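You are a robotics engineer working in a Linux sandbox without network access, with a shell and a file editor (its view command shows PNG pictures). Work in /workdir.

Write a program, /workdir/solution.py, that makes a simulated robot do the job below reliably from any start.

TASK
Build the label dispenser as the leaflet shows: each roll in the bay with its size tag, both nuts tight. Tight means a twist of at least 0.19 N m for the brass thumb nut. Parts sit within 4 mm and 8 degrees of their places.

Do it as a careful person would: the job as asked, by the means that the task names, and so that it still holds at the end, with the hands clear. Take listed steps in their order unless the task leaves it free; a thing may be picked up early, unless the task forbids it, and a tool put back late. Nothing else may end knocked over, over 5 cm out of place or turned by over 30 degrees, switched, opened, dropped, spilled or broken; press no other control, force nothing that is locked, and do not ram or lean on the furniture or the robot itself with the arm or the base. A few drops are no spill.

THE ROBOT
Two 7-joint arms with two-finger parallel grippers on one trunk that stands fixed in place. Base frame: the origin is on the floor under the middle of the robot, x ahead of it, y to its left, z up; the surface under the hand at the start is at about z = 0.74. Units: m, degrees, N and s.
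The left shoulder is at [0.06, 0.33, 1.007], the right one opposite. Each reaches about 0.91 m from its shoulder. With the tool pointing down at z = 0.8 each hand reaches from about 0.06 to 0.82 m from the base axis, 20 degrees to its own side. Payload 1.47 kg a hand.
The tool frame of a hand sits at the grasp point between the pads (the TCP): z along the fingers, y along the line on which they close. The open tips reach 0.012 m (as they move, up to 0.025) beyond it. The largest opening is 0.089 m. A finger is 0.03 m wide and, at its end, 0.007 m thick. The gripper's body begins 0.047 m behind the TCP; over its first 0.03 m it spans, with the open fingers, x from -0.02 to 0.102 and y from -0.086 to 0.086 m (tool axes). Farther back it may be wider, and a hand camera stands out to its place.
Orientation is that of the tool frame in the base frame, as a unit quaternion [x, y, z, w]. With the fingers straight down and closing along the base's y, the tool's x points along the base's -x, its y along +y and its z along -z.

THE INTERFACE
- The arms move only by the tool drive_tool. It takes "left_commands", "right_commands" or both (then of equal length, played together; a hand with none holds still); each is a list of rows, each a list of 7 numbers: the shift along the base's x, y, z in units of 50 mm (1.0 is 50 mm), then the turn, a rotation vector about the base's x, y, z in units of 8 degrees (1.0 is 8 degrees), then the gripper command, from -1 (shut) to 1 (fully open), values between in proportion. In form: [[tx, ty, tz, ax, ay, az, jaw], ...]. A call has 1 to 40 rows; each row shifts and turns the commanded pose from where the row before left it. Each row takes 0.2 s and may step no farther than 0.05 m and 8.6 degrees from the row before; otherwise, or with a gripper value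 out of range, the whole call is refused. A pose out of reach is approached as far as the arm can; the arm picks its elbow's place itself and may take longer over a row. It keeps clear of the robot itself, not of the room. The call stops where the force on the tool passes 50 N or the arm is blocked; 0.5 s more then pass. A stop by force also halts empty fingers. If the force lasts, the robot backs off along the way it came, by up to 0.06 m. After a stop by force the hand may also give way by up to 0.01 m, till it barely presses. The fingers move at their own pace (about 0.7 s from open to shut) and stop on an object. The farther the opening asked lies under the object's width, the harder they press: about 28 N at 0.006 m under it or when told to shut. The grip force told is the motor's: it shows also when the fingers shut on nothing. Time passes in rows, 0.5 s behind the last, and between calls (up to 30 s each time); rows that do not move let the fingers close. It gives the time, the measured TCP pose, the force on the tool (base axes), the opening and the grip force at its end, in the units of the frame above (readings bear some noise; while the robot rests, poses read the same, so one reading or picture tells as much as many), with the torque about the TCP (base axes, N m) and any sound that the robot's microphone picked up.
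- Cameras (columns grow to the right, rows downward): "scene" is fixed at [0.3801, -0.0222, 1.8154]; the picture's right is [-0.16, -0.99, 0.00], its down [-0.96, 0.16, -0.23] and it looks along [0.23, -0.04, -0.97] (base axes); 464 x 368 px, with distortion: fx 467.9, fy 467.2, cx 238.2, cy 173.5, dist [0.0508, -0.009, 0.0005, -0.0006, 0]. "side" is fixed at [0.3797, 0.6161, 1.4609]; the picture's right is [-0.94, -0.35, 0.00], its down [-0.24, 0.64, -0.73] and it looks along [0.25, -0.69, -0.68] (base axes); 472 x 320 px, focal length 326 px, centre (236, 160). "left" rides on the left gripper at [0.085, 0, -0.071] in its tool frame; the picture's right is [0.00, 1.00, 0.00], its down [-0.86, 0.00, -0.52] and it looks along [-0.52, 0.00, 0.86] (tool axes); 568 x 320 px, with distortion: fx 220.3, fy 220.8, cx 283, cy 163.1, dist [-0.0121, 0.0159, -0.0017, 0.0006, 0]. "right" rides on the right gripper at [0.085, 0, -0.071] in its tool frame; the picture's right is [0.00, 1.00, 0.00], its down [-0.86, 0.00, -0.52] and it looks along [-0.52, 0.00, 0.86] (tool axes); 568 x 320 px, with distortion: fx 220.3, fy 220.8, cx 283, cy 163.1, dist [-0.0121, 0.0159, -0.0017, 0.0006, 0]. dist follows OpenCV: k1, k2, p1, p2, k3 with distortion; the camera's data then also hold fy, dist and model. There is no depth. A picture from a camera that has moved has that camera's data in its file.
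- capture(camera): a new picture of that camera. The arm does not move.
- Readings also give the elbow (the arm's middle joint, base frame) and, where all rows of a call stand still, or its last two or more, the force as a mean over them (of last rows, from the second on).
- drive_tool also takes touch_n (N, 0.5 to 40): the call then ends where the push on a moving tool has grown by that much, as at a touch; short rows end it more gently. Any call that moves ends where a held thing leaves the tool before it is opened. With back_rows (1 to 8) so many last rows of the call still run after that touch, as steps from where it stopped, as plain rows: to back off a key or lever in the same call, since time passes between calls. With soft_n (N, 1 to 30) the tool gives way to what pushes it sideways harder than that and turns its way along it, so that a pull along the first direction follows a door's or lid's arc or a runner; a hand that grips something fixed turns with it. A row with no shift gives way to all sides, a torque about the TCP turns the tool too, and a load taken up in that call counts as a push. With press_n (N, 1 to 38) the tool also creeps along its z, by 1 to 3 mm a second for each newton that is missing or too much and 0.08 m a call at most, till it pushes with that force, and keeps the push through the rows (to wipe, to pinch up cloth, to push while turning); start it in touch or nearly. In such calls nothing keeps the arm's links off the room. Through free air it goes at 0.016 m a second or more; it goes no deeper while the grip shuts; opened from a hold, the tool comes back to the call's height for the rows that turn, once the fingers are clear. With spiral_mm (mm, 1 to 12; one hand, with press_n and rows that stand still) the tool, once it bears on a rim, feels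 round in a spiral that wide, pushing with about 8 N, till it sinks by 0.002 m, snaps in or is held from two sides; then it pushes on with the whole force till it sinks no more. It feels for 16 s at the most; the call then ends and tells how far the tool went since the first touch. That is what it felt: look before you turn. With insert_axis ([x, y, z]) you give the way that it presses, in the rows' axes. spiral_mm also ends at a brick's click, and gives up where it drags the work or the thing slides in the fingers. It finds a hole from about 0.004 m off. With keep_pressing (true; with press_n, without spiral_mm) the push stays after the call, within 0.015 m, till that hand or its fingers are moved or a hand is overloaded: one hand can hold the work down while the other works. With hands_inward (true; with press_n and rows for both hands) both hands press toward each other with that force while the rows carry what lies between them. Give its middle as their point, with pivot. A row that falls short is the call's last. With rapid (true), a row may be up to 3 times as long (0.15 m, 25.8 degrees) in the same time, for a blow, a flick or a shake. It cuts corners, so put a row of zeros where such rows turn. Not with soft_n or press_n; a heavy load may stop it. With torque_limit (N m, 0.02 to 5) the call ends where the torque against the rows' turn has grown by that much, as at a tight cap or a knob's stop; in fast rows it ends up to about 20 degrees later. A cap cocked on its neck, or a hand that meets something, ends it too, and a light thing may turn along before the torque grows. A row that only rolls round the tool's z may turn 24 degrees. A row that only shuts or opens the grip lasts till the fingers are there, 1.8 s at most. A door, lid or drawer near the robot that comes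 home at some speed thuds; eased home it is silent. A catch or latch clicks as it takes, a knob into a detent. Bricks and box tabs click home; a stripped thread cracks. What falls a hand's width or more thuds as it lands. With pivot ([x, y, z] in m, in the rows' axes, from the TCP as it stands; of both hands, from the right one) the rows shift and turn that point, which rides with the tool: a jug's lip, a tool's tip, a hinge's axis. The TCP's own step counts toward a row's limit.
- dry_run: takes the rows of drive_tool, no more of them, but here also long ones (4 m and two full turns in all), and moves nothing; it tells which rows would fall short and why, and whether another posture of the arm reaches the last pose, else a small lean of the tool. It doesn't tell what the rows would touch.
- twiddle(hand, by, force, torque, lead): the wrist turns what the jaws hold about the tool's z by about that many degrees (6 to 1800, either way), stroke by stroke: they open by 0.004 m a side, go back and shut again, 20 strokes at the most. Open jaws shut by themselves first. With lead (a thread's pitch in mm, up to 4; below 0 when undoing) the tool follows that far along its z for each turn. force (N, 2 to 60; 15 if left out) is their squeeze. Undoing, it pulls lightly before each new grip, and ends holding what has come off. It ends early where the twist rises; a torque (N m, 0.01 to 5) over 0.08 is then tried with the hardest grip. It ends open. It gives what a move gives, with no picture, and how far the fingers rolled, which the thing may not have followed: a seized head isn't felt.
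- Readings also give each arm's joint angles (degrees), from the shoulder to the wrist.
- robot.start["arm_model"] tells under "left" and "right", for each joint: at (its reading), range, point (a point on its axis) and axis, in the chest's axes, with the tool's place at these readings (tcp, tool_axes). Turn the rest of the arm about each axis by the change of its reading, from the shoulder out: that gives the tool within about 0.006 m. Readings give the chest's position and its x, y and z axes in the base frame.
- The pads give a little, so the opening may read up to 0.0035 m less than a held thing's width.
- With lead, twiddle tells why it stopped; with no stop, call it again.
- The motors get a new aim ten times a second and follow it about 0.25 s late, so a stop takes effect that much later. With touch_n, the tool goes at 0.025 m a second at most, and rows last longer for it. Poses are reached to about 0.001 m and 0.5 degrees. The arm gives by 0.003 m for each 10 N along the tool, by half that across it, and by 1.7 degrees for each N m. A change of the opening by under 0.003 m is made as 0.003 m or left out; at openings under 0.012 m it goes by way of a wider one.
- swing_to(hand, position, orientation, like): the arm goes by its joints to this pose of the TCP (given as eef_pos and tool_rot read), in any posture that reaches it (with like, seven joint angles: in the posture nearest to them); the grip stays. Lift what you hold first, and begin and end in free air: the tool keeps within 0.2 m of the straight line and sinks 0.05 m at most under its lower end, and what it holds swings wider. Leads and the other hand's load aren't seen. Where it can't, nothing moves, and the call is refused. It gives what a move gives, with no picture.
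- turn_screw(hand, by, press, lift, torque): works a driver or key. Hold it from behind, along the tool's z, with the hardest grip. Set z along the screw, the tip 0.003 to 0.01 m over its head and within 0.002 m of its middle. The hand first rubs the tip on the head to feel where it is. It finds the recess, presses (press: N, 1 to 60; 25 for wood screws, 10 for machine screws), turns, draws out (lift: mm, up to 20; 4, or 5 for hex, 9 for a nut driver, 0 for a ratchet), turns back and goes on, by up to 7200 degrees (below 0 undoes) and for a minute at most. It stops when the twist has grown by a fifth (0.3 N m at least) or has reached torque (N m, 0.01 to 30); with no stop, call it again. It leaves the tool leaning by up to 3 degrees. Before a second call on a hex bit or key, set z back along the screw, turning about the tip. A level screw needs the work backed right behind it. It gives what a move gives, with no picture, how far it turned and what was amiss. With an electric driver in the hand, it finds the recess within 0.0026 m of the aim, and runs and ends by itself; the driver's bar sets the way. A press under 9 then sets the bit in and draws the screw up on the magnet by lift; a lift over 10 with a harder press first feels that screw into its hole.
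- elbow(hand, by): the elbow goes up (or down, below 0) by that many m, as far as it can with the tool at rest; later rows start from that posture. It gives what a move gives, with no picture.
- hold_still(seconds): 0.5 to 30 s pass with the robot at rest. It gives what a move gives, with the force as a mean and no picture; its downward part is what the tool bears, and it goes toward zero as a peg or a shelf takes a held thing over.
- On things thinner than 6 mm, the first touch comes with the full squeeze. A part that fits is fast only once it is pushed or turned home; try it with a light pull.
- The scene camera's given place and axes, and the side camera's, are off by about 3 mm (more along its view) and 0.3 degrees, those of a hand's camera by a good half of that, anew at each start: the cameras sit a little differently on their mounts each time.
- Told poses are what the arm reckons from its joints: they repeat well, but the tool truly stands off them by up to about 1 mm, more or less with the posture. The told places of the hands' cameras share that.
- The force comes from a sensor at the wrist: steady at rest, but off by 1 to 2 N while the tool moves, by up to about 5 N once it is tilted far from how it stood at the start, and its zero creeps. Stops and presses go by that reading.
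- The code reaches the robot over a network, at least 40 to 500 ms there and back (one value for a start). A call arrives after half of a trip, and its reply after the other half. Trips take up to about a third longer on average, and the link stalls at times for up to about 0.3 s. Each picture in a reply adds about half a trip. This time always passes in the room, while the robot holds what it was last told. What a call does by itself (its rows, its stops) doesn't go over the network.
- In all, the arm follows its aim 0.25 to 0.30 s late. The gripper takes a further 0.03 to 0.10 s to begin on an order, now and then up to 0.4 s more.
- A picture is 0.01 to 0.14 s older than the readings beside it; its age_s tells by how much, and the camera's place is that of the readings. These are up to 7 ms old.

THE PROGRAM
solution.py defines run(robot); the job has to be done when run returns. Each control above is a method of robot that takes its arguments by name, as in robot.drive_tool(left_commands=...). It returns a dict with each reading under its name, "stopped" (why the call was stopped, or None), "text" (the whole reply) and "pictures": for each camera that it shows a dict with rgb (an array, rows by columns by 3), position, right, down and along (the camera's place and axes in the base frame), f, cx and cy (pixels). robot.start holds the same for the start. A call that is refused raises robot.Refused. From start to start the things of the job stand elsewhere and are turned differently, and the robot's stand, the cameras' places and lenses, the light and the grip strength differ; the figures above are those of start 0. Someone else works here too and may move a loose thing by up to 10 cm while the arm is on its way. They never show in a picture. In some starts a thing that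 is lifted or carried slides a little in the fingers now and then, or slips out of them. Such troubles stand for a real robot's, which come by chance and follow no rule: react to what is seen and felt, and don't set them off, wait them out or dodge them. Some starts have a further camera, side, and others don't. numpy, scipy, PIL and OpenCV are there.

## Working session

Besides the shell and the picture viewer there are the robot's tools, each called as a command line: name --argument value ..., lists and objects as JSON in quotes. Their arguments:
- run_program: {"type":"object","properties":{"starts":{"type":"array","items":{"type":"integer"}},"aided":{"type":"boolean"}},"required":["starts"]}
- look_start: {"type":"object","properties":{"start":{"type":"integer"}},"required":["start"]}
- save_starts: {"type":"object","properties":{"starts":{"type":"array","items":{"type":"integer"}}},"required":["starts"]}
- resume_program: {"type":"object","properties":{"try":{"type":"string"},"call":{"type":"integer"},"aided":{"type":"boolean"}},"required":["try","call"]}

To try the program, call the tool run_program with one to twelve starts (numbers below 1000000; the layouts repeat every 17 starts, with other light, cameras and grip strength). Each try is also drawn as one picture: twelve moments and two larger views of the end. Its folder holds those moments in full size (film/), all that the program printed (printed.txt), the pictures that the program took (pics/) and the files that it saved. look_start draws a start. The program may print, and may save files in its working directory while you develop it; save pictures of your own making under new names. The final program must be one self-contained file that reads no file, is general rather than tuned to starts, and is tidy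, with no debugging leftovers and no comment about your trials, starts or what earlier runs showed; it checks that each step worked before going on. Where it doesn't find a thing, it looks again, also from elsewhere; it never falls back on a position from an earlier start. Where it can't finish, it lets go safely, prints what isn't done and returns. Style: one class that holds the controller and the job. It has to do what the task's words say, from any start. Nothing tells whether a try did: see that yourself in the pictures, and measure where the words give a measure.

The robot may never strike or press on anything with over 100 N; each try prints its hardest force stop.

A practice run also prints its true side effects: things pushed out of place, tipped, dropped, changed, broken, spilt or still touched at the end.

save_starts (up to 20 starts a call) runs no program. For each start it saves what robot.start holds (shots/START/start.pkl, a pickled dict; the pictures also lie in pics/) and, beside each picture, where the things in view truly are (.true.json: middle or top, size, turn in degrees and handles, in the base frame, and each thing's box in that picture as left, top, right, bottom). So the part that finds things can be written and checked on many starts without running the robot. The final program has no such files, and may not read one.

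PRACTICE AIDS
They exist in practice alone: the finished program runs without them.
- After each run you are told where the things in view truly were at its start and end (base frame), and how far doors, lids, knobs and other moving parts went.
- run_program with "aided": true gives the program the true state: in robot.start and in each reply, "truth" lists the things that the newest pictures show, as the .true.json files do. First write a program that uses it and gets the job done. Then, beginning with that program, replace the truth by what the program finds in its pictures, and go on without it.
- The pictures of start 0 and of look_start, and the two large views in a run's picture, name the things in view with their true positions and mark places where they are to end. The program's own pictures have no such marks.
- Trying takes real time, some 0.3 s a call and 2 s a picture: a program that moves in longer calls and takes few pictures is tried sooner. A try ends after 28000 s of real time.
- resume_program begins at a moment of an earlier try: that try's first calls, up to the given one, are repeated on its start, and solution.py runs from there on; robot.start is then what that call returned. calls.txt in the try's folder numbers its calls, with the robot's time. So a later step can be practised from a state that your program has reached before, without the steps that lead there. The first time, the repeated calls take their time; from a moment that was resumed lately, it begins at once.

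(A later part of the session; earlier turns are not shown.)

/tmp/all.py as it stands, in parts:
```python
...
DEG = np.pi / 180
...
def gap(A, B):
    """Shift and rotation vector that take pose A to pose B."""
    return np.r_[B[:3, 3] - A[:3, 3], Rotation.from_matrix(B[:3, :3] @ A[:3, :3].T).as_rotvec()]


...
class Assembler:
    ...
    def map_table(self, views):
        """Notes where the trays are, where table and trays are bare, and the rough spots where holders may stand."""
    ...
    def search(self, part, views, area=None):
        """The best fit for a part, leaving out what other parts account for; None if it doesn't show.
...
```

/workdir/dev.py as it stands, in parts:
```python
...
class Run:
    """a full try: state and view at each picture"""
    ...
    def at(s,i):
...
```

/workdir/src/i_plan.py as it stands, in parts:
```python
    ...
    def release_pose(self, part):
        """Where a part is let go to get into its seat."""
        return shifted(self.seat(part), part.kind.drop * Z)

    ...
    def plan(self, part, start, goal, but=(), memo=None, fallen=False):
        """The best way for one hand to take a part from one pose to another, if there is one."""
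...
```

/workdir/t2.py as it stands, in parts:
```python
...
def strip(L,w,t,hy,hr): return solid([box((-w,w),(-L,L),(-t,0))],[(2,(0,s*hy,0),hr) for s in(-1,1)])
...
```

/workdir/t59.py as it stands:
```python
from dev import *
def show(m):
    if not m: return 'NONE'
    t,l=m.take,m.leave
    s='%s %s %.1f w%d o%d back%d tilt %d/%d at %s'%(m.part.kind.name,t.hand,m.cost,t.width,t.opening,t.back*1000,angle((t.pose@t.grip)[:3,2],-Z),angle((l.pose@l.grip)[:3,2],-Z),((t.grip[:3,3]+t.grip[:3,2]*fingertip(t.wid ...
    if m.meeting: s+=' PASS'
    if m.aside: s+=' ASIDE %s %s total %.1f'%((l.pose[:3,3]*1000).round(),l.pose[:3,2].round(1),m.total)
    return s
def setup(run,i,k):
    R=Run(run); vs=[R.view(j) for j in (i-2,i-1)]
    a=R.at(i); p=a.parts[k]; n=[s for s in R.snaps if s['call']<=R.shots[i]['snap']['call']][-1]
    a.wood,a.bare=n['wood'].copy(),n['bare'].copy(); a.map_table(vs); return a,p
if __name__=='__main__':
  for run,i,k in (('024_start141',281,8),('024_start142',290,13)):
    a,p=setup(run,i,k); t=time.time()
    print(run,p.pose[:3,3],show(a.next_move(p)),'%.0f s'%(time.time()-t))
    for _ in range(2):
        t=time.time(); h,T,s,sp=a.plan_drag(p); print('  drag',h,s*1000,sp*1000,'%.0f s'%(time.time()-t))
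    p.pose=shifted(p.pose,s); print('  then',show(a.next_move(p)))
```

```bash
cd /workdir && export OMP_NUM_THREADS=1 OPENBLAS_NUM_THREADS=1 && cat > t71.py <<'E'
from t59 import *
import re
for run in ('026_start172','026_start179','026_start181','026_start184'):
    R=Run(run); k=None; seen=set()
    for l in open('runs/%s/log.txt'%run):
        if '=====' in l: k=int(l.split('=====')[1].split()[0])
        if '  plan ' in l and k in (0,1,4,5,6,7,8,11,12,13,14) and k not in seen:
            seen.add(k); i=int(re.search(r' p(\d+)',l).group(1))
            a=R.at(i); p=a.parts[k]; n=[s for s in R.snaps if s['call']<=R.shots[i]['snap']['call']][-1]
            a.wood,a.bare=n['wood'].copy(),n['bare'].copy(); a.map_table([])
            m=a.plan(p,p.pose,a.release_pose(p))
            print(run,k,show(m),m and 'turn %.0f'%(np.linalg.norm(gap(m.take.pose,m.leave.pose)[3:])/DEG),'|',l.split('plan')[1].strip()[:50])
E
time python t71.py
```

```text
026_start172 0 cheek right 1.3 w4 o16 back0 tilt 14/14 at [-3.  0. -2.] turn 0 | cheek right 1.1 w4 o16 back0 tilt 15/15 at [ 3.  0
026_start172 1 cheek right 0.3 w4 o16 back0 tilt 0/0 at [ 0.  0. -2.] turn 0 | cheek right 0.3 w4 o16 back0 tilt 0/0 at [ 0.  0. 
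026_start172 4 divider right 0.8 w4 o16 back0 tilt 15/14 at [-3.  0.  7.] turn 0 | divider right 0.8 w4 o16 back0 tilt 15/14 at [-3. 
026_start172 5 divider right 0.4 w4 o16 back0 tilt 0/0 at [0. 0. 7.] turn 0 | divider right 0.4 w4 o16 back0 tilt 0/0 at [0. 0. 
026_start172 6 divider right 0.3 w4 o16 back0 tilt 0/0 at [0. 0. 7.] turn 0 | divider right 0.3 w4 o16 back0 tilt 0/0 at [0. 0. 
026_start172 7 silver strip right 2.2 w18 o30 back0 tilt 0/0 at [ 0.  0. -7.] turn 0 | silver strip right 2.2 w18 o30 back0 tilt 0/0 at [
026_start172 8 red strip right 0.4 w18 o30 back0 tilt 0/0 at [0. 0. 5.] turn 0 | red strip right 0.4 w18 o30 back0 tilt 0/0 at [0. 
026_start172 11 XL tag left 0.7 w3 o15 back0 tilt 0/0 at [0. 0. 0.] turn 1 | XL tag left 0.7 w3 o15 back0 tilt 0/0 at [0. 0. 0.
026_start172 12 L tag left 0.5 w3 o15 back0 tilt 0/0 at [0. 0. 0.] turn 1 | L tag left 0.5 w3 o15 back0 tilt 0/0 at [0. 0. 0.]
026_start172 13 M tag left 0.5 w3 o15 back0 tilt 0/0 at [0. 0. 0.] turn 0 | M tag left 0.5 w3 o15 back0 tilt 0/0 at [0. 0. 0.]
026_start172 14 S tag left 0.5 w3 o15 back0 tilt 6/0 at [0. 0. 0.] turn 7 | S tag left 0.5 w3 o15 back0 tilt 6/0 at [0. 0. 0.]
026_start179 0 cheek right 1.3 w4 o16 back0 tilt 14/14 at [-3.  0. -2.] turn 0 | cheek right 1.0 w4 o16 back0 tilt 15/14 at [-3.  0
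026_start179 1 cheek right 0.3 w4 o16 back0 tilt 0/0 at [ 0.  0. -2.] turn 0 | cheek right 0.3 w4 o16 back0 tilt 0/0 at [ 0.  0. 
026_start179 4 divider right 0.4 w4 o16 back0 tilt 0/0 at [0. 0. 7.] turn 0 | divider right 0.4 w4 o16 back0 tilt 0/0 at [0. 0. 
026_start179 5 divider right 0.4 w4 o16 back0 tilt 0/0 at [0. 0. 7.] turn 0 | divider right 0.4 w4 o16 back0 tilt 0/0 at [0. 0. 
026_start179 6 divider right 0.3 w4 o16 back0 tilt 0/0 at [0. 0. 7.] turn 0 | divider right 0.3 w4 o16 back0 tilt 0/0 at [0. 0. 
026_start179 7 silver strip right 1.7 w18 o30 back0 tilt 14/14 at [-1.  0.  4.] turn 1 | silver strip right 1.7 w18 o30 back0 tilt 14/14 at
026_start179 8 red strip right 0.3 w18 o30 back0 tilt 1/0 at [0. 0. 5.] turn 1 | red strip right 0.3 w18 o30 back0 tilt 1/0 at [0. 
026_start179 11 XL tag right 1.0 w3 o15 back0 tilt 15/14 at [-2.  0.  0.] turn 1 | XL tag right 1.0 w3 o15 back0 tilt 15/14 at [-2.  
026_start179 12 L tag right 0.5 w3 o15 back0 tilt 0/0 at [0. 0. 0.] turn 0 | L tag right 0.5 w3 o15 back0 tilt 0/0 at [0. 0. 0.
026_start179 13 M tag left 0.5 w3 o15 back0 tilt 0/0 at [0. 0. 0.] turn 0 | M tag left 0.5 w3 o15 back0 tilt 0/0 at [0. 0. 0.]
026_start179 14 S tag left 0.4 w3 o15 back0 tilt 0/0 at [0. 0. 0.] turn 1 | S tag left 0.4 w3 o15 back0 tilt 0/0 at [0. 0. 0.]
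026_start181 0 cheek left 0.5 w4 o16 back0 tilt 0/0 at [ 0.  0. -2.] turn 0 | cheek left 0.5 w4 o16 back0 tilt 0/0 at [ 0.  0. -
026_start181 1 cheek right 0.3 w4 o16 back0 tilt 0/0 at [ 0.  0. -2.] turn 0 | cheek right 0.3 w4 o16 back0 tilt 0/0 at [ 0.  0. 
026_start181 4 divider right 0.8 w4 o16 back0 tilt 15/14 at [-3.  0.  7.] turn 0 | divider right 0.8 w4 o16 back0 tilt 15/14 at [-3. 
026_start181 5 divider right 0.4 w4 o16 back0 tilt 0/0 at [0. 0. 7.] turn 0 | divider right 0.4 w4 o16 back0 tilt 0/0 at [0. 0. 
026_start181 6 divider right 0.3 w4 o16 back0 tilt 0/0 at [0. 0. 7.] turn 0 | divider right 0.3 w4 o16 back0 tilt 0/0 at [0. 0. 
026_start181 7 silver strip right 1.7 w18 o30 back0 tilt 15/14 at [-1.  0. -4.] turn 2 | silver strip right 1.7 w18 o30 back0 tilt 15/14 at
026_start181 8 red strip right 0.3 w18 o30 back0 tilt 0/0 at [ 0.  0. -5.] turn 0 | red strip right 0.3 w18 o30 back0 tilt 0/0 at [ 0.
026_start181 11 XL tag left 0.6 w3 o15 back0 tilt 0/0 at [0. 0. 0.] turn 0 | XL tag left 0.6 w3 o15 back0 tilt 0/0 at [0. 0. 0.
026_start181 12 L tag left 0.4 w3 o15 back0 tilt 0/0 at [0. 0. 0.] turn 1 | L tag left 0.4 w3 o15 back0 tilt 0/0 at [0. 0. 0.]
026_start181 13 M tag left 0.4 w3 o15 back0 tilt 0/0 at [0. 0. 0.] turn 0 | M tag left 0.4 w3 o15 back0 tilt 0/0 at [0. 0. 0.]
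026_start181 14 S tag left 0.3 w3 o15 back0 tilt 0/0 at [0. 0. 0.] turn 1 | S tag left 0.3 w3 o15 back0 tilt 0/0 at [0. 0. 0.]
026_start184 0 cheek left 0.6 w4 o16 back0 tilt 0/0 at [ 0.  0. -2.] turn 0 | cheek left 0.6 w4 o16 back0 tilt 0/0 at [ 0.  0. -
026_start184 1 cheek right 0.2 w4 o16 back0 tilt 0/0 at [ 0.  0. -2.] turn 0 | cheek right 0.2 w4 o16 back0 tilt 0/0 at [ 0.  0. 
026_start184 4 divider right 0.4 w4 o16 back0 tilt 0/0 at [0. 0. 7.] turn 0 | divider right 0.4 w4 o16 back0 tilt 0/0 at [0. 0. 
026_start184 5 divider right 0.4 w4 o16 back0 tilt 0/0 at [0. 0. 7.] turn 0 | divider right 0.4 w4 o16 back0 tilt 0/0 at [0. 0. 
026_start184 6 divider right 0.3 w4 o16 back0 tilt 0/0 at [0. 0. 7.] turn 0 | divider right 0.3 w4 o16 back0 tilt 0/0 at [0. 0. 
026_start184 7 silver strip right 1.6 w18 o30 back0 tilt 15/14 at [-1.  0. -4.] turn 1 | silver strip right 1.6 w18 o30 back0 tilt 15/14 at
026_start184 8 red strip right 0.3 w18 o30 back0 tilt 0/0 at [0. 0. 5.] turn 0 | red strip right 0.3 w18 o30 back0 tilt 0/0 at [0. 
026_start184 11 XL tag left 0.5 w3 o15 back0 tilt 0/0 at [0. 0. 0.] turn 2 | XL tag left 0.5 w3 o15 back0 tilt 0/0 at [0. 0. 0.
026_start184 12 L tag left 0.6 w3 o15 back0 tilt 14/14 at [-2.  0.  0.] turn 1 | L tag left 0.6 w3 o15 back0 tilt 14/14 at [-2.  0.
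026_start184 13 M tag left 0.5 w3 o15 back0 tilt 8/0 at [0. 0. 0.] turn 8 | M tag left 0.5 w3 o15 back0 tilt 8/0 at [0. 0. 0.]
026_start184 14 S tag left 0.3 w3 o15 back0 tilt 0/0 at [0. 0. 0.] turn 2 | S tag left 0.3 w3 o15 back0 tilt 0/0 at [0. 0. 0.]
real	0m20.662s
user	0m19.966s
sys	0m0.585s
```

```bash
cd /workdir && awk '/===== 9 nut/,/===== 11 /' runs/026_start178/log.txt | cut -c1-190 | head -90; tail -1 runs/026_start178/log.txt
```

```text
c415  p102 t 682 cpu 143 ===== 9 nut
c419  p104 t 692 cpu 145   locate nut e0.64 c0.96 s1.2 [322.2 245.2 749.5] axis [-9.9 -0.6  1.2] moved 22.3
c419  p104 t 692 cpu 148   search nut 2 e0.63 c0.95 s1.2 [322.  245.3 749.2] [-5.7  8.1  1.3]
c419  p104 t 692 cpu 238   plan nut left 5.1 w26 o30 back0 tilt 21/14 at [ 0.  0. -4.] ASIDE [386. 228. 768.]
c422  p105 t 727 cpu 238   sight e0.52 c0.93 s0.6 [0.5 0.5 0.7] mm [ 0. -0. -2.] deg
c428  p105 t 737 cpu 238   clasped w24.8 off 1.8
c433  p105 t 752 cpu 238    short 2.9 F [-1.2  0.2 -0.6]
c443  p107 t 765 cpu 241   locate nut e0.71 c0.88 s1.1 [385.4 228.6 760. ] axis [  0.  -10.   -0.5] moved 2.4
c443  p107 t 765 cpu 244   search nut 2 e0.56 c0.92 s1.2 [389.7 229.9 757.2] [-4.7 -8.6 -2. ]
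c443  p107 t 765 cpu 305   plan nut left 3.9 w26 o38 back0 tilt 30/59 at [-2.  0.  1.] ASIDE [390. 128. 764.]
c447  p108 t 799 cpu 305   sight e0.79 c0.83 s0.6 [ 2.1  0.2 -2.7] mm [-0.   0.  -1.2] deg
c453  p108 t 814 cpu 305   clasped w26.0 off 1.4
c456  p108 t 817 cpu 305      stop swing_to left stopped (left hand): the held thing left the tool; the commanded pose  z147.3 F [-1.3 -0.1 -0.6] T [-0.01, -0.15, 0.02] w0.0
c456  p108 t 820 cpu 305   SETBACK <run_path>.Setback: stopped (left hand): the held thing left the tool; the commanded pose is now the measured one | e0.79 c0.83 s0.6
c457  p108 t 822 cpu 305 ===== 9 nut
c464  p110 t 829 cpu 308   locate nut e0.70 c0.90 s1.1 [389.5 192.2 761.7] axis [9.7 2.5 0.4] moved 30.3
c464  p110 t 829 cpu 311   search nut 2 e0.64 c0.89 s1.2 [389.  192.1 747.9] [ 9.4 -3.3 -0.8]
c464  p110 t 829 cpu 325   plan L roll left 0.4 w72 o84 back0 tilt 0/0 at [-9.  0. -0.] ASIDE [642. 380. 777.]
c469  p112 t 856 cpu 326   locate L roll e0.64 c0.93 s1.2 [520.7 140.1 783.3] axis [ -0. -10.   0.] moved 3.2
c472  p113 t 861 cpu 326   sight e0.51 c0.94 s0.8 [-1.4  0.3 -2.6] mm [-0.   0.  -0.6] deg
c478  p113 t 874 cpu 326   clasped w71.5 off -0.1
c482  p113 t 888 cpu 326    short 9.9 F [-0.1  0.2 -0.6]
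c493  p115 t 903 cpu 329   locate nut e0.61 c0.95 s1.2 [388.3 191.5 756.7] axis [ 9.9  1.3 -0.2] moved 7.1
c493  p115 t 903 cpu 332   search nut 2 e0.67 c0.90 s1.1 [389.1 191.3 762.3] [-1.7  9.9 -0.1]
c493  p115 t 903 cpu 409   plan nut left 8.6 w26 o38 back0 tilt 45/45 at [-1.  0. -5.]
c496  p116 t 940 cpu 409   sight e0.66 c0.72 s0.5 [0.1 0.  0.1] mm [-0.   0.   1.3] deg
c500  p116 t 952 cpu 409   clasped w26.0 off 0.2
c508  p118 t 968 cpu 409   hold 4.0 e0.67 c0.87 s0.9 [-0.9 -2.3  0.4] mm [-5.7  1.5  0. ] deg
c513  p120 t 973 cpu 410   hold 0.9 e0.73 c0.85 s0.9 [0.5 0.7 0.2] mm [-0. -0. -0.] deg
c517  p120 t 979 cpu 410    short 8.6 F [ 0.2 -0.6 -0.5]
c520  p122 t 981 cpu 410   hold 1.0 e0.71 c0.87 s0.9 [0.1 0.2 1. ] mm [0.  0.1 0. ] deg
c528  p122 t 992 cpu 410    short 8.7 F [ 0.2 -0.3 -0.2]
c529  p122 t 992 cpu 410      stop drive_tool left stopped in row 2 (left hand): it sank and bears again, or is held from z61.2 F [ 0.1 -1.2  0.1] T [-0.02, 0.05, -0.01] w25.3
c529  p122 t 996 cpu 410    ROUND short 2.6 [-2.   1.6  2.6] mm [-1.2  0.2 -0.2] deg t4 ['the left tool went since the first touch: [-0.003, 0.0027, -0.0062]']
c533  p124 t1000 cpu 411   sits True e0.50 c0.87 s1.2 [-0.4  0.6 -0.2] mm [ 1.8  0.4 -0. ] deg
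c541  p124 t1017 cpu 411      stop twiddle left None z69.7 F [-0.3  0.2 -0.2] T [-0.03, -0.04, 0.0] w38.0
c541  p124 t1017 cpu 411          ['fingers rolled: 720.0'] [-1.1, 27.2, 37.5, 115.3, -24.1, 45.1, -129.8]
c543  p124 t1059 cpu 411      stop twiddle left None z69.1 F [-0.3  0.  -0.3] T [0.01, -0.03, 0.01] w39.1
c543  p124 t1059 cpu 411          ['fingers rolled: 720.0'] [-0.7, 27.0, 36.9, 115.4, -23.7, 44.6, -120.5]
c545  p124 t1110 cpu 411      stop twiddle left None z68.5 F [-0.2  0.  -0.4] T [0.01, -0.01, 0.01] w38.0
c545  p124 t1110 cpu 411          ['fingers rolled: 720.0'] [-0.9, 26.7, 37.0, 116.3, -24.4, 43.5, -119.6]
c547  p124 t1160 cpu 411      stop twiddle left the twist at the wrist rose to the torque asked for z68.4 F [-0.3  0.  -0.6] T [0.01, -0.03, 0.01] w38.0
c547  p124 t1160 cpu 411          ['fingers rolled: 10.0'] [-4.1, 28.3, 40.5, 115.5, -26.9, 44.4, -136.9]
c550  p124 t1174 cpu 411      stop drive_tool left stopped in row 20 (left hand): the torque grew by the amount asked; th z68.3 F [-0.3  0.7  0. ] T [0.03, -0.02, -0.09] w24.8
c560  p126 t1197 cpu 411   sits True e0.55 c0.74 s1.0 [-0.4 -0.3  0.4] mm [ 1.7 -0.5 -0. ] deg
c560  p126 t1197 cpu 411 ===== 10 nut
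c566  p128 t1207 cpu 414   locate nut e0.57 c0.96 s1.1 [525.5 309.3 752.6] axis [-1.7 -0.7  9.8] moved 5.0
c566  p128 t1207 cpu 417   search nut 2 e0.66 c0.85 s1.1 [526.8 307.5 759.9] [-0.8  2.1  9.7]
c570  p130 t1217 cpu 417   locate S roll e0.57 c0.90 s1.2 [521.1 251.7 776.3] axis [ -0.3 -10.   -0.6] moved 8.0
c570  p130 t1217 cpu 419   search S roll 2 e0.70 c0.91 s1.2 [521.  254.3 780.6] [-4.9  8.7 -0.3]
c576  p132 t1228 cpu 420   locate L roll e0.74 c0.89 s1.1 [642.2 380.6 773.8] axis [ -0.1 -10.   -0.1] moved 2.4
c576  p132 t1228 cpu 421   search L roll 2 e0.73 c0.92 s1.1 [642.4 380.6 773.7] [-0.8 10.  -0.1]
c580  p134 t1236 cpu 422   locate M tag e0.65 c0.71 s0.9 [432.2 290.3 758.3] axis [ 0.8 -0.2 10. ] moved 7.9
c580  p134 t1236 cpu 423   plan nut left 1.5 w26 o38 back0 tilt 15/14 at [-1.  0. -2.]
c583  p135 t1242 cpu 423   sight e0.80 c0.95 s0.3 [-2.5  2.5 -5.8] mm [6.6 5.1 1.8] deg
c591  p135 t1257 cpu 423   clasped w26.0 off 0.8
c600  p137 t1271 cpu 423   hold 7.1 e0.69 c0.96 s0.9 [-1.4 -1.6  3.9] mm [-10.1   0.    0. ] deg
c604  p139 t1274 cpu 424   hold 2.4 e0.71 c0.94 s0.9 [-0.4  0.2  1.2] mm [-4. -0.  0.] deg
c607  p141 t1276 cpu 424   hold 0.5 e0.76 c0.94 s0.9 [ 0.3 -0.3  0.1] mm [-0.  -0.1  0. ] deg
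c613  p141 t1285 cpu 424    short 9.1 F [-0.3  0.5 -0.2]
c616  p143 t1286 cpu 425   hold 2.7 e0.79 c0.90 s0.9 [-0.2  1.   2.5] mm [ 0. -0.  0.] deg
c620  p145 t1290 cpu 425   hold 0.8 e0.78 c0.91 s0.9 [-0.6 -0.5 -0. ] mm [-0.  0. -0.] deg
c625  p145 t1298 cpu 425    short 11.7 F [-0.6  0.4 -0.4]
c626  p145 t1298 cpu 425      stop drive_tool left stopped in row 2 (left hand): it sank and bears again, or is held from z62.0 F [-0.2 -0.3 -0.1] T [-0.08, -0.07, 0.01] w24.8
c626  p145 t1305 cpu 425    ROUND short inf [-4.6 -1.3  2.5] mm [-0.3 -0.2 -0.1] deg t7 ['the left tool went since the first touch: [-0.0053, -0.0005, -0.0091]']
c629  p147 t1307 cpu 425   hold 0.7 e0.79 c0.92 s0.9 [ 0.5  0.5 -0. ] mm [-0. -0.  0.] deg
c634  p147 t1315 cpu 426    short 11.7 F [-0.9  1.  -0.2]
c635  p147 t1315 cpu 426      stop drive_tool left stopped in row 2 (left hand): it sank and bears again, or is held from z62.2 F [ 0.1 -0.5  0.1] T [-0.12, -0.1, 0.01] w24.8
c635  p147 t1322 cpu 426    ROUND short inf [-4.7 -0.7  2.7] mm [-0.4 -0.2 -0.2] deg t7 ['the left tool went since the first touch: [-0.0054, 0.0004, -0.0091]']
c638  p149 t1323 cpu 426   hold 0.5 e0.78 c0.91 s0.9 [-0.4 -0.3 -0.2] mm [-0. -0.  0.] deg
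c646  p149 t1335 cpu 426    short 11.3 F [-0.3 -0.1 -0.5]
c647  p149 t1335 cpu 426      stop drive_tool left stopped in row 2 (left hand): it sank and bears again, or is held from z61.8 F [-0.7 -0.4 -0.3] T [-0.04, -0.09, 0.02] w24.8
c647  p149 t1342 cpu 426    ROUND short inf [-5.5 -0.5  2.1] mm [-0.2 -0.1  0. ] deg t7 ['the left tool went since the first touch: [-0.0057, 0.0005, -0.0091]']
c650  p151 t1344 cpu 426   hold 0.5 e0.78 c0.92 s0.9 [ 0.2  0.4 -0.2] mm [-0. -0.  0.] deg
c658  p151 t1355 cpu 426    short 11.2 F [-0.7  0.9 -0.8]
c659  p151 t1372 cpu 426    ROUND short inf [ 0.4 -4.2 10.8] mm [ 0.1 -0.2 -0.5] deg t17 ['the left tool went since the first touch: [-0.0001, -0.0031, 0.0]']
c660  p151 t1374 cpu 426   SETBACK <run_path>.Setback: there is no free way for the left hand | e0.78 c0.91 s0.9
c661  p151 t1375 cpu 426    short 295.3 F [-1.   0.9 -0.9]
c663  p151 t1379 cpu 426 ===== 10 nut
c670  p153 t1392 cpu 429   locate nut e0.46 c0.26 s0.8 [ 498.4 -247.6  768.8] axis [-7.8 -6.2  0.6] moved 28.4
c670  p153 t1392 cpu 432   search nut 2 e0.80 c0.91 s1.4 [ 522.5 -264.9  757. ] [ 6.  -1.5 -7.9]
c676  p155 t1406 cpu 435   locate nut e0.72 c0.88 s1.5 [ 522.7 -265.2  757. ] axis [-0.2 -6.4 -7.7] moved 1.0
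c676  p155 t1406 cpu 437   search nut 2 e0.69 c0.97 s1.3 [ 522.4 -267.8  757. ] [-7.6 -1.8 -6.3]
c676  p155 t1406 cpu 505   plan nut right 1.9 w26 o38 back0 tilt 8/30 at [1. 0. 9.] ASIDE [ 442. -296.  768.]
c679  p156 t1442 cpu 505   sight e0.81 c0.97 s0.8 [ 0.1  2.2 -0.1] mm [ 9.  -2.6  2. ] deg
c684  p156 t1456 cpu 505    short 2.5 F [0.6 0.  0.2]
c684  p156 t1456 cpu 505   SETBACK <run_path>.Setback: the fingers touch something on the way to the nut | e0.81 c0.97 s0.8
c696  p160 t1471 cpu 507   base [0. 0. 0.] mm [0. 0. 0.] deg e0.61 c0.91 s1.3
c696  p160 t1471 cpu 507 ===== 10 nut
c701  p162 t1479 cpu 510   locate nut e0.75 c0.96 s1.4 [ 522.4 -264.9  756.8] axis [-0.1 -6.  -8. ] moved 6.8
c1391 p309 t2837 cpu 723 end wall 4548
```

```bash
cd /workdir && sed -n 40,210p src/a_geom.py; cat src/b_arm.py src/f_ground.py
```

```text
def apply(T, points):
    return np.asarray(points) @ T[:3, :3].T + T[:3, 3]


def twist(x):
    """Pose from a shift (m) and a rotation vector (rad)."""
    return pose(x[:3], cv2.Rodrigues(np.array(x[3:6], float))[0])


def nudged(T, x):
    """T shifted by x[:3] and turned about its own origin by x[3:], both in the outer frame."""
    return pose(T[:3, 3] + x[:3], cv2.Rodrigues(np.array(x[3:6], float))[0] @ T[:3, :3])


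def shifted(T, shift):
    return pose(T[:3, 3] + shift, T[:3, :3])


def gap(A, B):
    """Shift and rotation vector that take pose A to pose B."""
    return np.r_[B[:3, 3] - A[:3, 3], Rotation.from_matrix(B[:3, :3] @ A[:3, :3].T).as_rotvec()]


def unit(v):
    return v / np.maximum(np.linalg.norm(v, axis=-1, keepdims=True), 1e-12)


def angle(a, b):
    return np.arccos(np.clip(unit(np.asarray(a, float)) @ unit(np.asarray(b, float)), -1, 1)) / DEG


# ---------------------------------------------------------------- solid models (given in mm)

def prism(axis, outline, low, high):
    """Convex piece: an outline in the two other coordinates, drawn out along an axis."""
    outline = np.asarray(outline, float) * MM
    others = [i for i in range(3) if i != axis]
    ends = np.zeros((2, len(outline), 3))
    ends[:, :, others] = outline
    ends[:, :, axis] = np.array([[low], [high]]) * MM
    along = np.eye(3)[axis]
    normals = unit(np.cross(np.roll(ends[0], -1, 0) - ends[0], along))
    normals *= np.sign(((ends[0] - ends[0].mean(0)) * normals).sum(1))[:, None]
    planes = np.vstack([np.c_[normals, (normals * ends[0]).sum(1)],
                        np.r_[-along, -low * MM], np.r_[along, high * MM]])
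    lines = [(a, b) for ring in ends for a, b in zip(ring, np.roll(ring, -1, 0))]
    return Record(planes=planes, lines=lines + list(zip(*ends)), ends=ends, round=None)


def box(x, y, z):
    return prism(2, [(x[0], y[0]), (x[1], y[0]), (x[1], y[1]), (x[0], y[1])], *z)


def cylinder(axis, radius, low, high, centre=(0, 0)):
    a = np.arange(20) * np.pi / 10
    piece = prism(axis, np.c_[np.cos(a), np.sin(a)] * radius + centre, low, high)
    piece.lines = []
    piece.round = Record(ends=piece.ends.mean(1), radius=radius * MM, axis=axis)
    return piece


def circle(axis, centre, radius, step):
    """Points and tangents of a circle about a coordinate axis."""
    n = max(16, int(2 * np.pi * radius / step))
    a = (np.arange(n) + .5)[:, None] * 2 * np.pi / n
    u, v = np.delete(np.eye(3), axis, 0)
    return centre + radius * (np.cos(a) * u + np.sin(a) * v), np.cos(a) * v - np.sin(a) * u


def spaced(a, b, step):
    n = max(1, int(round(np.linalg.norm(b - a) / step)))
    return a + (b - a) * (np.arange(n)[:, None] + .5) / n


def spread_out(points, count):
    """Indices of up to count points, each as far as can be from those before it."""
    chosen, distance = [], np.linalg.norm(points - points.mean(0), axis=1) + 1
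    for _ in range(min(count, len(points))):
        chosen.append(distance.argmax())
        distance = np.minimum(distance, np.linalg.norm(points - points[chosen[-1]], axis=1))
    return chosen


def depth(model, points):
    """How far points lie outside a model; below zero inside. Never more than the true distance."""
    heights = points @ model.planes[:, :3].T - model.planes[:, 3]
    return np.maximum.reduceat(heights, model.first, 1).min(1)


def solid(pieces, holes=(), step=3.):
    """A union of convex pieces, with sample points on its edges and faces.

    holes: (axis, centre, radius) of rims that show in pictures only."""
    step *= MM
    model = Record(planes=np.vstack([p.planes for p in pieces]), step=step,
                   first=np.cumsum([0] + [len(p.planes) for p in pieces[:-1]]),
                   rounds=[p.round for p in pieces if p.round], pieces=pieces,
                   corners=np.vstack([p.ends.reshape(-1, 3) for p in pieces]))
    points, tangents, skin, normals = [], [], [], []
    for piece in pieces:
        for a, b in piece.lines:
            if np.linalg.norm(b - a) > .6 * step:
                points.append(spaced(a, b, step))
                tangents.append(np.tile(unit(b - a), (len(points[-1]), 1)))
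        for end in piece.round.ends if piece.round else ():
            p, t = circle(piece.round.axis, end, piece.round.radius, step)
            points.append(p)
            tangents.append(t)
        low, high = piece.ends
        for a, b, plane in zip(low, np.roll(low, -1, 0), piece.planes):
            side = spaced(a, b, 1.5 * step)[:, None] + spaced(0 * a, high[0] - low[0], 1.5 * step)
            skin.append(side.reshape(-1, 3))
            normals.append(np.tile(plane[:3], (len(skin[-1]), 1)))
        for ring, plane in zip(piece.ends, piece.planes[-2:]):
            ticks = [spaced(*np.array([[a], [b]]), 1.5 * step)[:, 0] for a, b in zip(ring.min(0), ring.max(0))]
            grid = np.stack(np.meshgrid(*ticks), -1).reshape(-1, 3)
            skin.append(grid[(grid @ piece.planes[:-2, :3].T < piece.planes[:-2, 3]).all(1)])
            normals.append(np.tile(plane[:3], (len(skin[-1]), 1)))
    points, tangents, skin, normals = map(np.vstack, (points, tangents, skin, normals))

    # Seams between flush pieces are no edges: exactly half of a small ring round them is inside.
    u = unit(np.cross(tangents, np.eye(3)[np.abs(tangents).argmin(1)]))
    v = np.cross(tangents, u)
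    inside = sum(depth(model, points + .3 * MM * (np.cos(a) * u + np.sin(a) * v)) < 1e-9
                 for a in (np.arange(16) + .5) * np.pi / 8)
    keep = (inside != 8) & (inside < 15)
    rims = [circle(axis, np.array(centre) * MM, radius * MM, step / 2) for axis, centre, radius in holes]
    model.points = np.vstack([points[keep]] + [p for p, _ in rims])
    model.tangents = np.vstack([tangents[keep]] + [t for _, t in rims])
    bare = depth(model, skin + .3 * MM * normals) > 0
    for axis, centre, radius in holes:
        bare &= np.linalg.norm(skin - np.array(centre) * MM, axis=1) > (radius + 1) * MM
    model.skin, model.normals = skin[bare], normals[bare]
    model.radius = np.linalg.norm(model.corners, axis=1).max()
    return model


def contour(model, eye):
    """Edge points and tangents of a model, with the sides of its cylinders as seen from eye."""
    points, tangents = [model.points], [model.tangents]
    for c in model.rounds:
        axis = np.eye(3)[c.axis]
        out = (eye - c.ends[0]) * (1 - axis)
        ratio = c.radius / max(np.linalg.norm(out), 1e-9)
        if ratio < .9:
            for sign in (-1, 1):
                rim = c.radius * (ratio * unit(out) + sign * np.sqrt(1 - ratio ** 2) * np.cross(axis, unit(out)))
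                points.append(spaced(*c.ends, model.step) + rim)
                tangents.append(np.tile(axis, (len(points[-1]), 1)))
    return np.vstack(points), np.vstack(tangents)


def blocked(model, eye, points, grow=-.15 * MM):
    """Which lines of sight from eye to points pass through the model, grown by a margin."""
    rays = points - eye
    along = np.clip(-(rays @ eye) / (rays ** 2).sum(1), 0, 1)
    near = np.flatnonzero(np.linalg.norm(eye + along[:, None] * rays, axis=1) < model.radius + 2 * abs(grow))
    result = np.zeros(len(points), bool)
    room = np.float32(model.planes[:, 3] + grow - model.planes[:, :3] @ eye)
    for first in range(0, len(near), 1000):
        some = near[first:first + 1000]
        rate = np.float32(rays[some] @ model.planes[:, :3].T)
        rate[np.abs(rate) < 1e-12] = 1e-12
        t = room / rate
        enter = np.maximum.reduceat(np.where(rate < 0, t, 0), model.first, 1)
        leave = np.minimum.reduceat(np.where(rate > 0, t, 1), model.first, 1)
        result[some] = (np.maximum(enter, 0) < np.minimum(leave, 1)).any(1)
    return result


# ---------------------------------------------------------------- arm kinematics

def make_arm(model, chest):
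    """An arm's joint axes in the base frame, with the joint ranges that leave room for small moves."""
    limits = np.array(model['range']) + [8, -8]
    limits[0], limits[3, 0] = (-100, 100), 42
    return Record(at=np.array(model['at']), points=apply(chest, model['point']), limits=limits,
                  axes=unit(np.array(model['axis']) @ chest[:3, :3].T),
                  tool=chest @ pose(model['tcp'], Rotation.from_matrix(np.array(model['tool_axes']).T).as_matrix()))


def forward(arm, joints):
    """Tool poses, joint points and joint axes for rows of joint angles."""
    T = np.tile(np.eye(4), (len(joints), 1, 1))
    points, axes = [], []
    for point, axis, change in zip(arm.points, arm.axes, (joints - arm.at).T * DEG):
        points.append(T[:, :3, :3] @ point + T[:, :3, 3])
        axes.append(T[:, :3, :3] @ axis)
        K = np.cross(np.eye(3), axis)
        step = np.tile(np.eye(4), (len(joints), 1, 1))
        step[:, :3, :3] += np.sin(change)[:, None, None] * K + (1 - np.cos(change))[:, None, None] * (K @ K)
        step[:, :3, 3] = point - step[:, :3, :3] @ point
        T = T @ step
    return T @ arm.tool, np.stack(points, 1), np.stack(axes, 1)


def postures(arm, targets, now=None):
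    """Joint angles for tool poses, and which of the poses they reach: with the elbow up, or on from the angles now."""
    targets = np.reshape(targets, (-1, 4, 4))
    joints, (low, high) = np.tile([0., 0, 0, 115, 0, 65, 0] if now is None else now, (len(targets), 1)), arm.limits.T
    if now is None:
        wrist = targets[:, :3, 3] - .2 * targets[:, :3, 2] - arm.points[0]
        ahead = forward(arm, joints[:1])[0][0, :3, 3] - arm.points[0]
        joints[:, 0] = (np.arctan2(wrist[:, 1], wrist[:, 0]) - np.arctan2(ahead[1], ahead[0])) / DEG * arm.axes[0, 2]
    else:
        low, high = np.minimum(low, now), np.maximum(high, now)
    free, roll = [0, 1, 3, 4, 5, 6], joints[0, 6]
    for count in range(24):
        tools, points, axes = forward(arm, joints)
        rotation = Rotation.from_matrix(targets[:, :3, :3] @ np.swapaxes(tools[:, :3, :3], 1, 2)).as_rotvec()
        if count < 2:
            joints[:, 6] += (rotation * axes[:, 6]).sum(1) / DEG
            continue
        error = np.c_[targets[:, :3, 3] - tools[:, :3, 3], .2 * rotation]
        J = np.concatenate([np.cross(axes, tools[:, None, :3, 3] - points), .2 * axes], 2)[:, free]
        step = np.linalg.solve(J @ np.swapaxes(J, 1, 2) + 1e-4 * np.eye(6), J @ error[..., None])[..., 0]
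        joints[:, free] += step / np.maximum(1, np.abs(step).max(1, keepdims=True) / .4) / DEG
        joints[:, 6] = (joints[:, 6] - roll + 180) % 360 - 180 + roll
        joints[:, :6] = np.clip(joints[:, :6], low[:6], high[:6])
    return joints, (np.linalg.norm(error, axis=1) < .5 * MM) & (now is not None or np.abs(joints[:, 6]) < high[6])


# ---------------------------------------------------------------- height maps (1 mm cells, base frame)

MAP_CORNER, MAP_SIZE = np.array([100, -770]), np.array([900, 1500])


def cells(points):
    """Row and column of the map under points."""
    index = np.clip((points[..., :2] * 1000 - MAP_CORNER).astype(np.int32), 0, MAP_SIZE - 1)
    return index[..., 0], index[..., 1]


def stamp(ground, model, T):
    """Raises a height map to the top of a model."""
    for piece in model.pieces:
        i, j = cells(apply(T, piece.ends.reshape(-1, 3)))
        x, y = (np.arange(k.min(), k.max() + 1) + corner + .5 for k, corner in zip((i, j), MAP_CORNER))
        normals = piece.planes[:, :3] @ T[:3, :3].T
        room = piece.planes[:, 3] + normals @ T[:3, 3] - (x[:, None, None] * normals[:, 0] + y[:, None] * normals[:, 1]) * MM
        up = normals[:, 2] > -1e-6
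        levels = room / np.where(up, np.maximum(normals[:, 2], 1e-6), normals[:, 2])
        top, bottom = levels[..., up].min(2), levels[..., ~up].max(2)
        window = ground[i.min():i.max() + 1, j.min():j.max() + 1]
        window[:] = np.where(top >= bottom, np.maximum(window, top), window)


def widened(ground, margin):
    """A height map with everything on it grown sideways by a margin (mm)."""
    shape = cv2.MORPH_ELLIPSE if margin < 8 else cv2.MORPH_RECT
    return cv2.dilate(ground, cv2.getStructuringElement(shape, (2 * margin + 1,) * 2))


def headroom(ground, poses, points):
    """For each pose, the least height of its points above a height map."""
    result = np.zeros(len(poses))
    for first in range(0, len(poses), 200):
        some = poses[first:first + 200].astype(np.float32)
        placed = points.astype(np.float32) @ np.swapaxes(some[:, :3, :3], 1, 2) + some[:, None, :3, 3]
        result[first:first + 200] = (placed[..., 2] - ground[cells(placed)]).min(1)
    return result


HAND_BALLS = np.array([[0, 28, -5, 30], [0, -28, -5, 30], [0, 45, -55, 45], [0, -45, -55, 45], [85, 0, -72, 34],
                       [0, 0, -110, 62], [0, 0, -180, 55], [0, 0, -250, 65]]) * MM


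def arm_balls(arm, joints, load=()):
    """Spheres (x, y, z, radius) that cover an arm, its hand and the points (tool frame) of its load."""
    tools, points, _ = forward(arm, joints)
    balls = np.vstack([HAND_BALLS] + [np.r_[p, 20 * MM] for p in load])
    centres = [balls[:, :3] @ np.swapaxes(tools[:, :3, :3], 1, 2) + tools[:, None, :3, 3]]
    for a, b in ((0, 3), (3, 5)):
        centres.append(points[:, a, None] + np.linspace(0, 1, 5)[:, None] * (points[:, b] - points[:, a])[:, None])
    radii = np.r_[balls[:, 3], np.full(10, .085)]
    return np.concatenate([np.concatenate(centres, 1), np.tile(radii[:, None], (len(joints), 1, 1))], 2)


def ball_gap(some, others):
    """For each row of spheres, its least distance from one set of spheres."""
    distance = np.linalg.norm(some[:, :, None, :3] - others[:, :3], axis=3)
    return (distance - some[:, :, None, 3] - others[:, 3]).min((1, 2))
```

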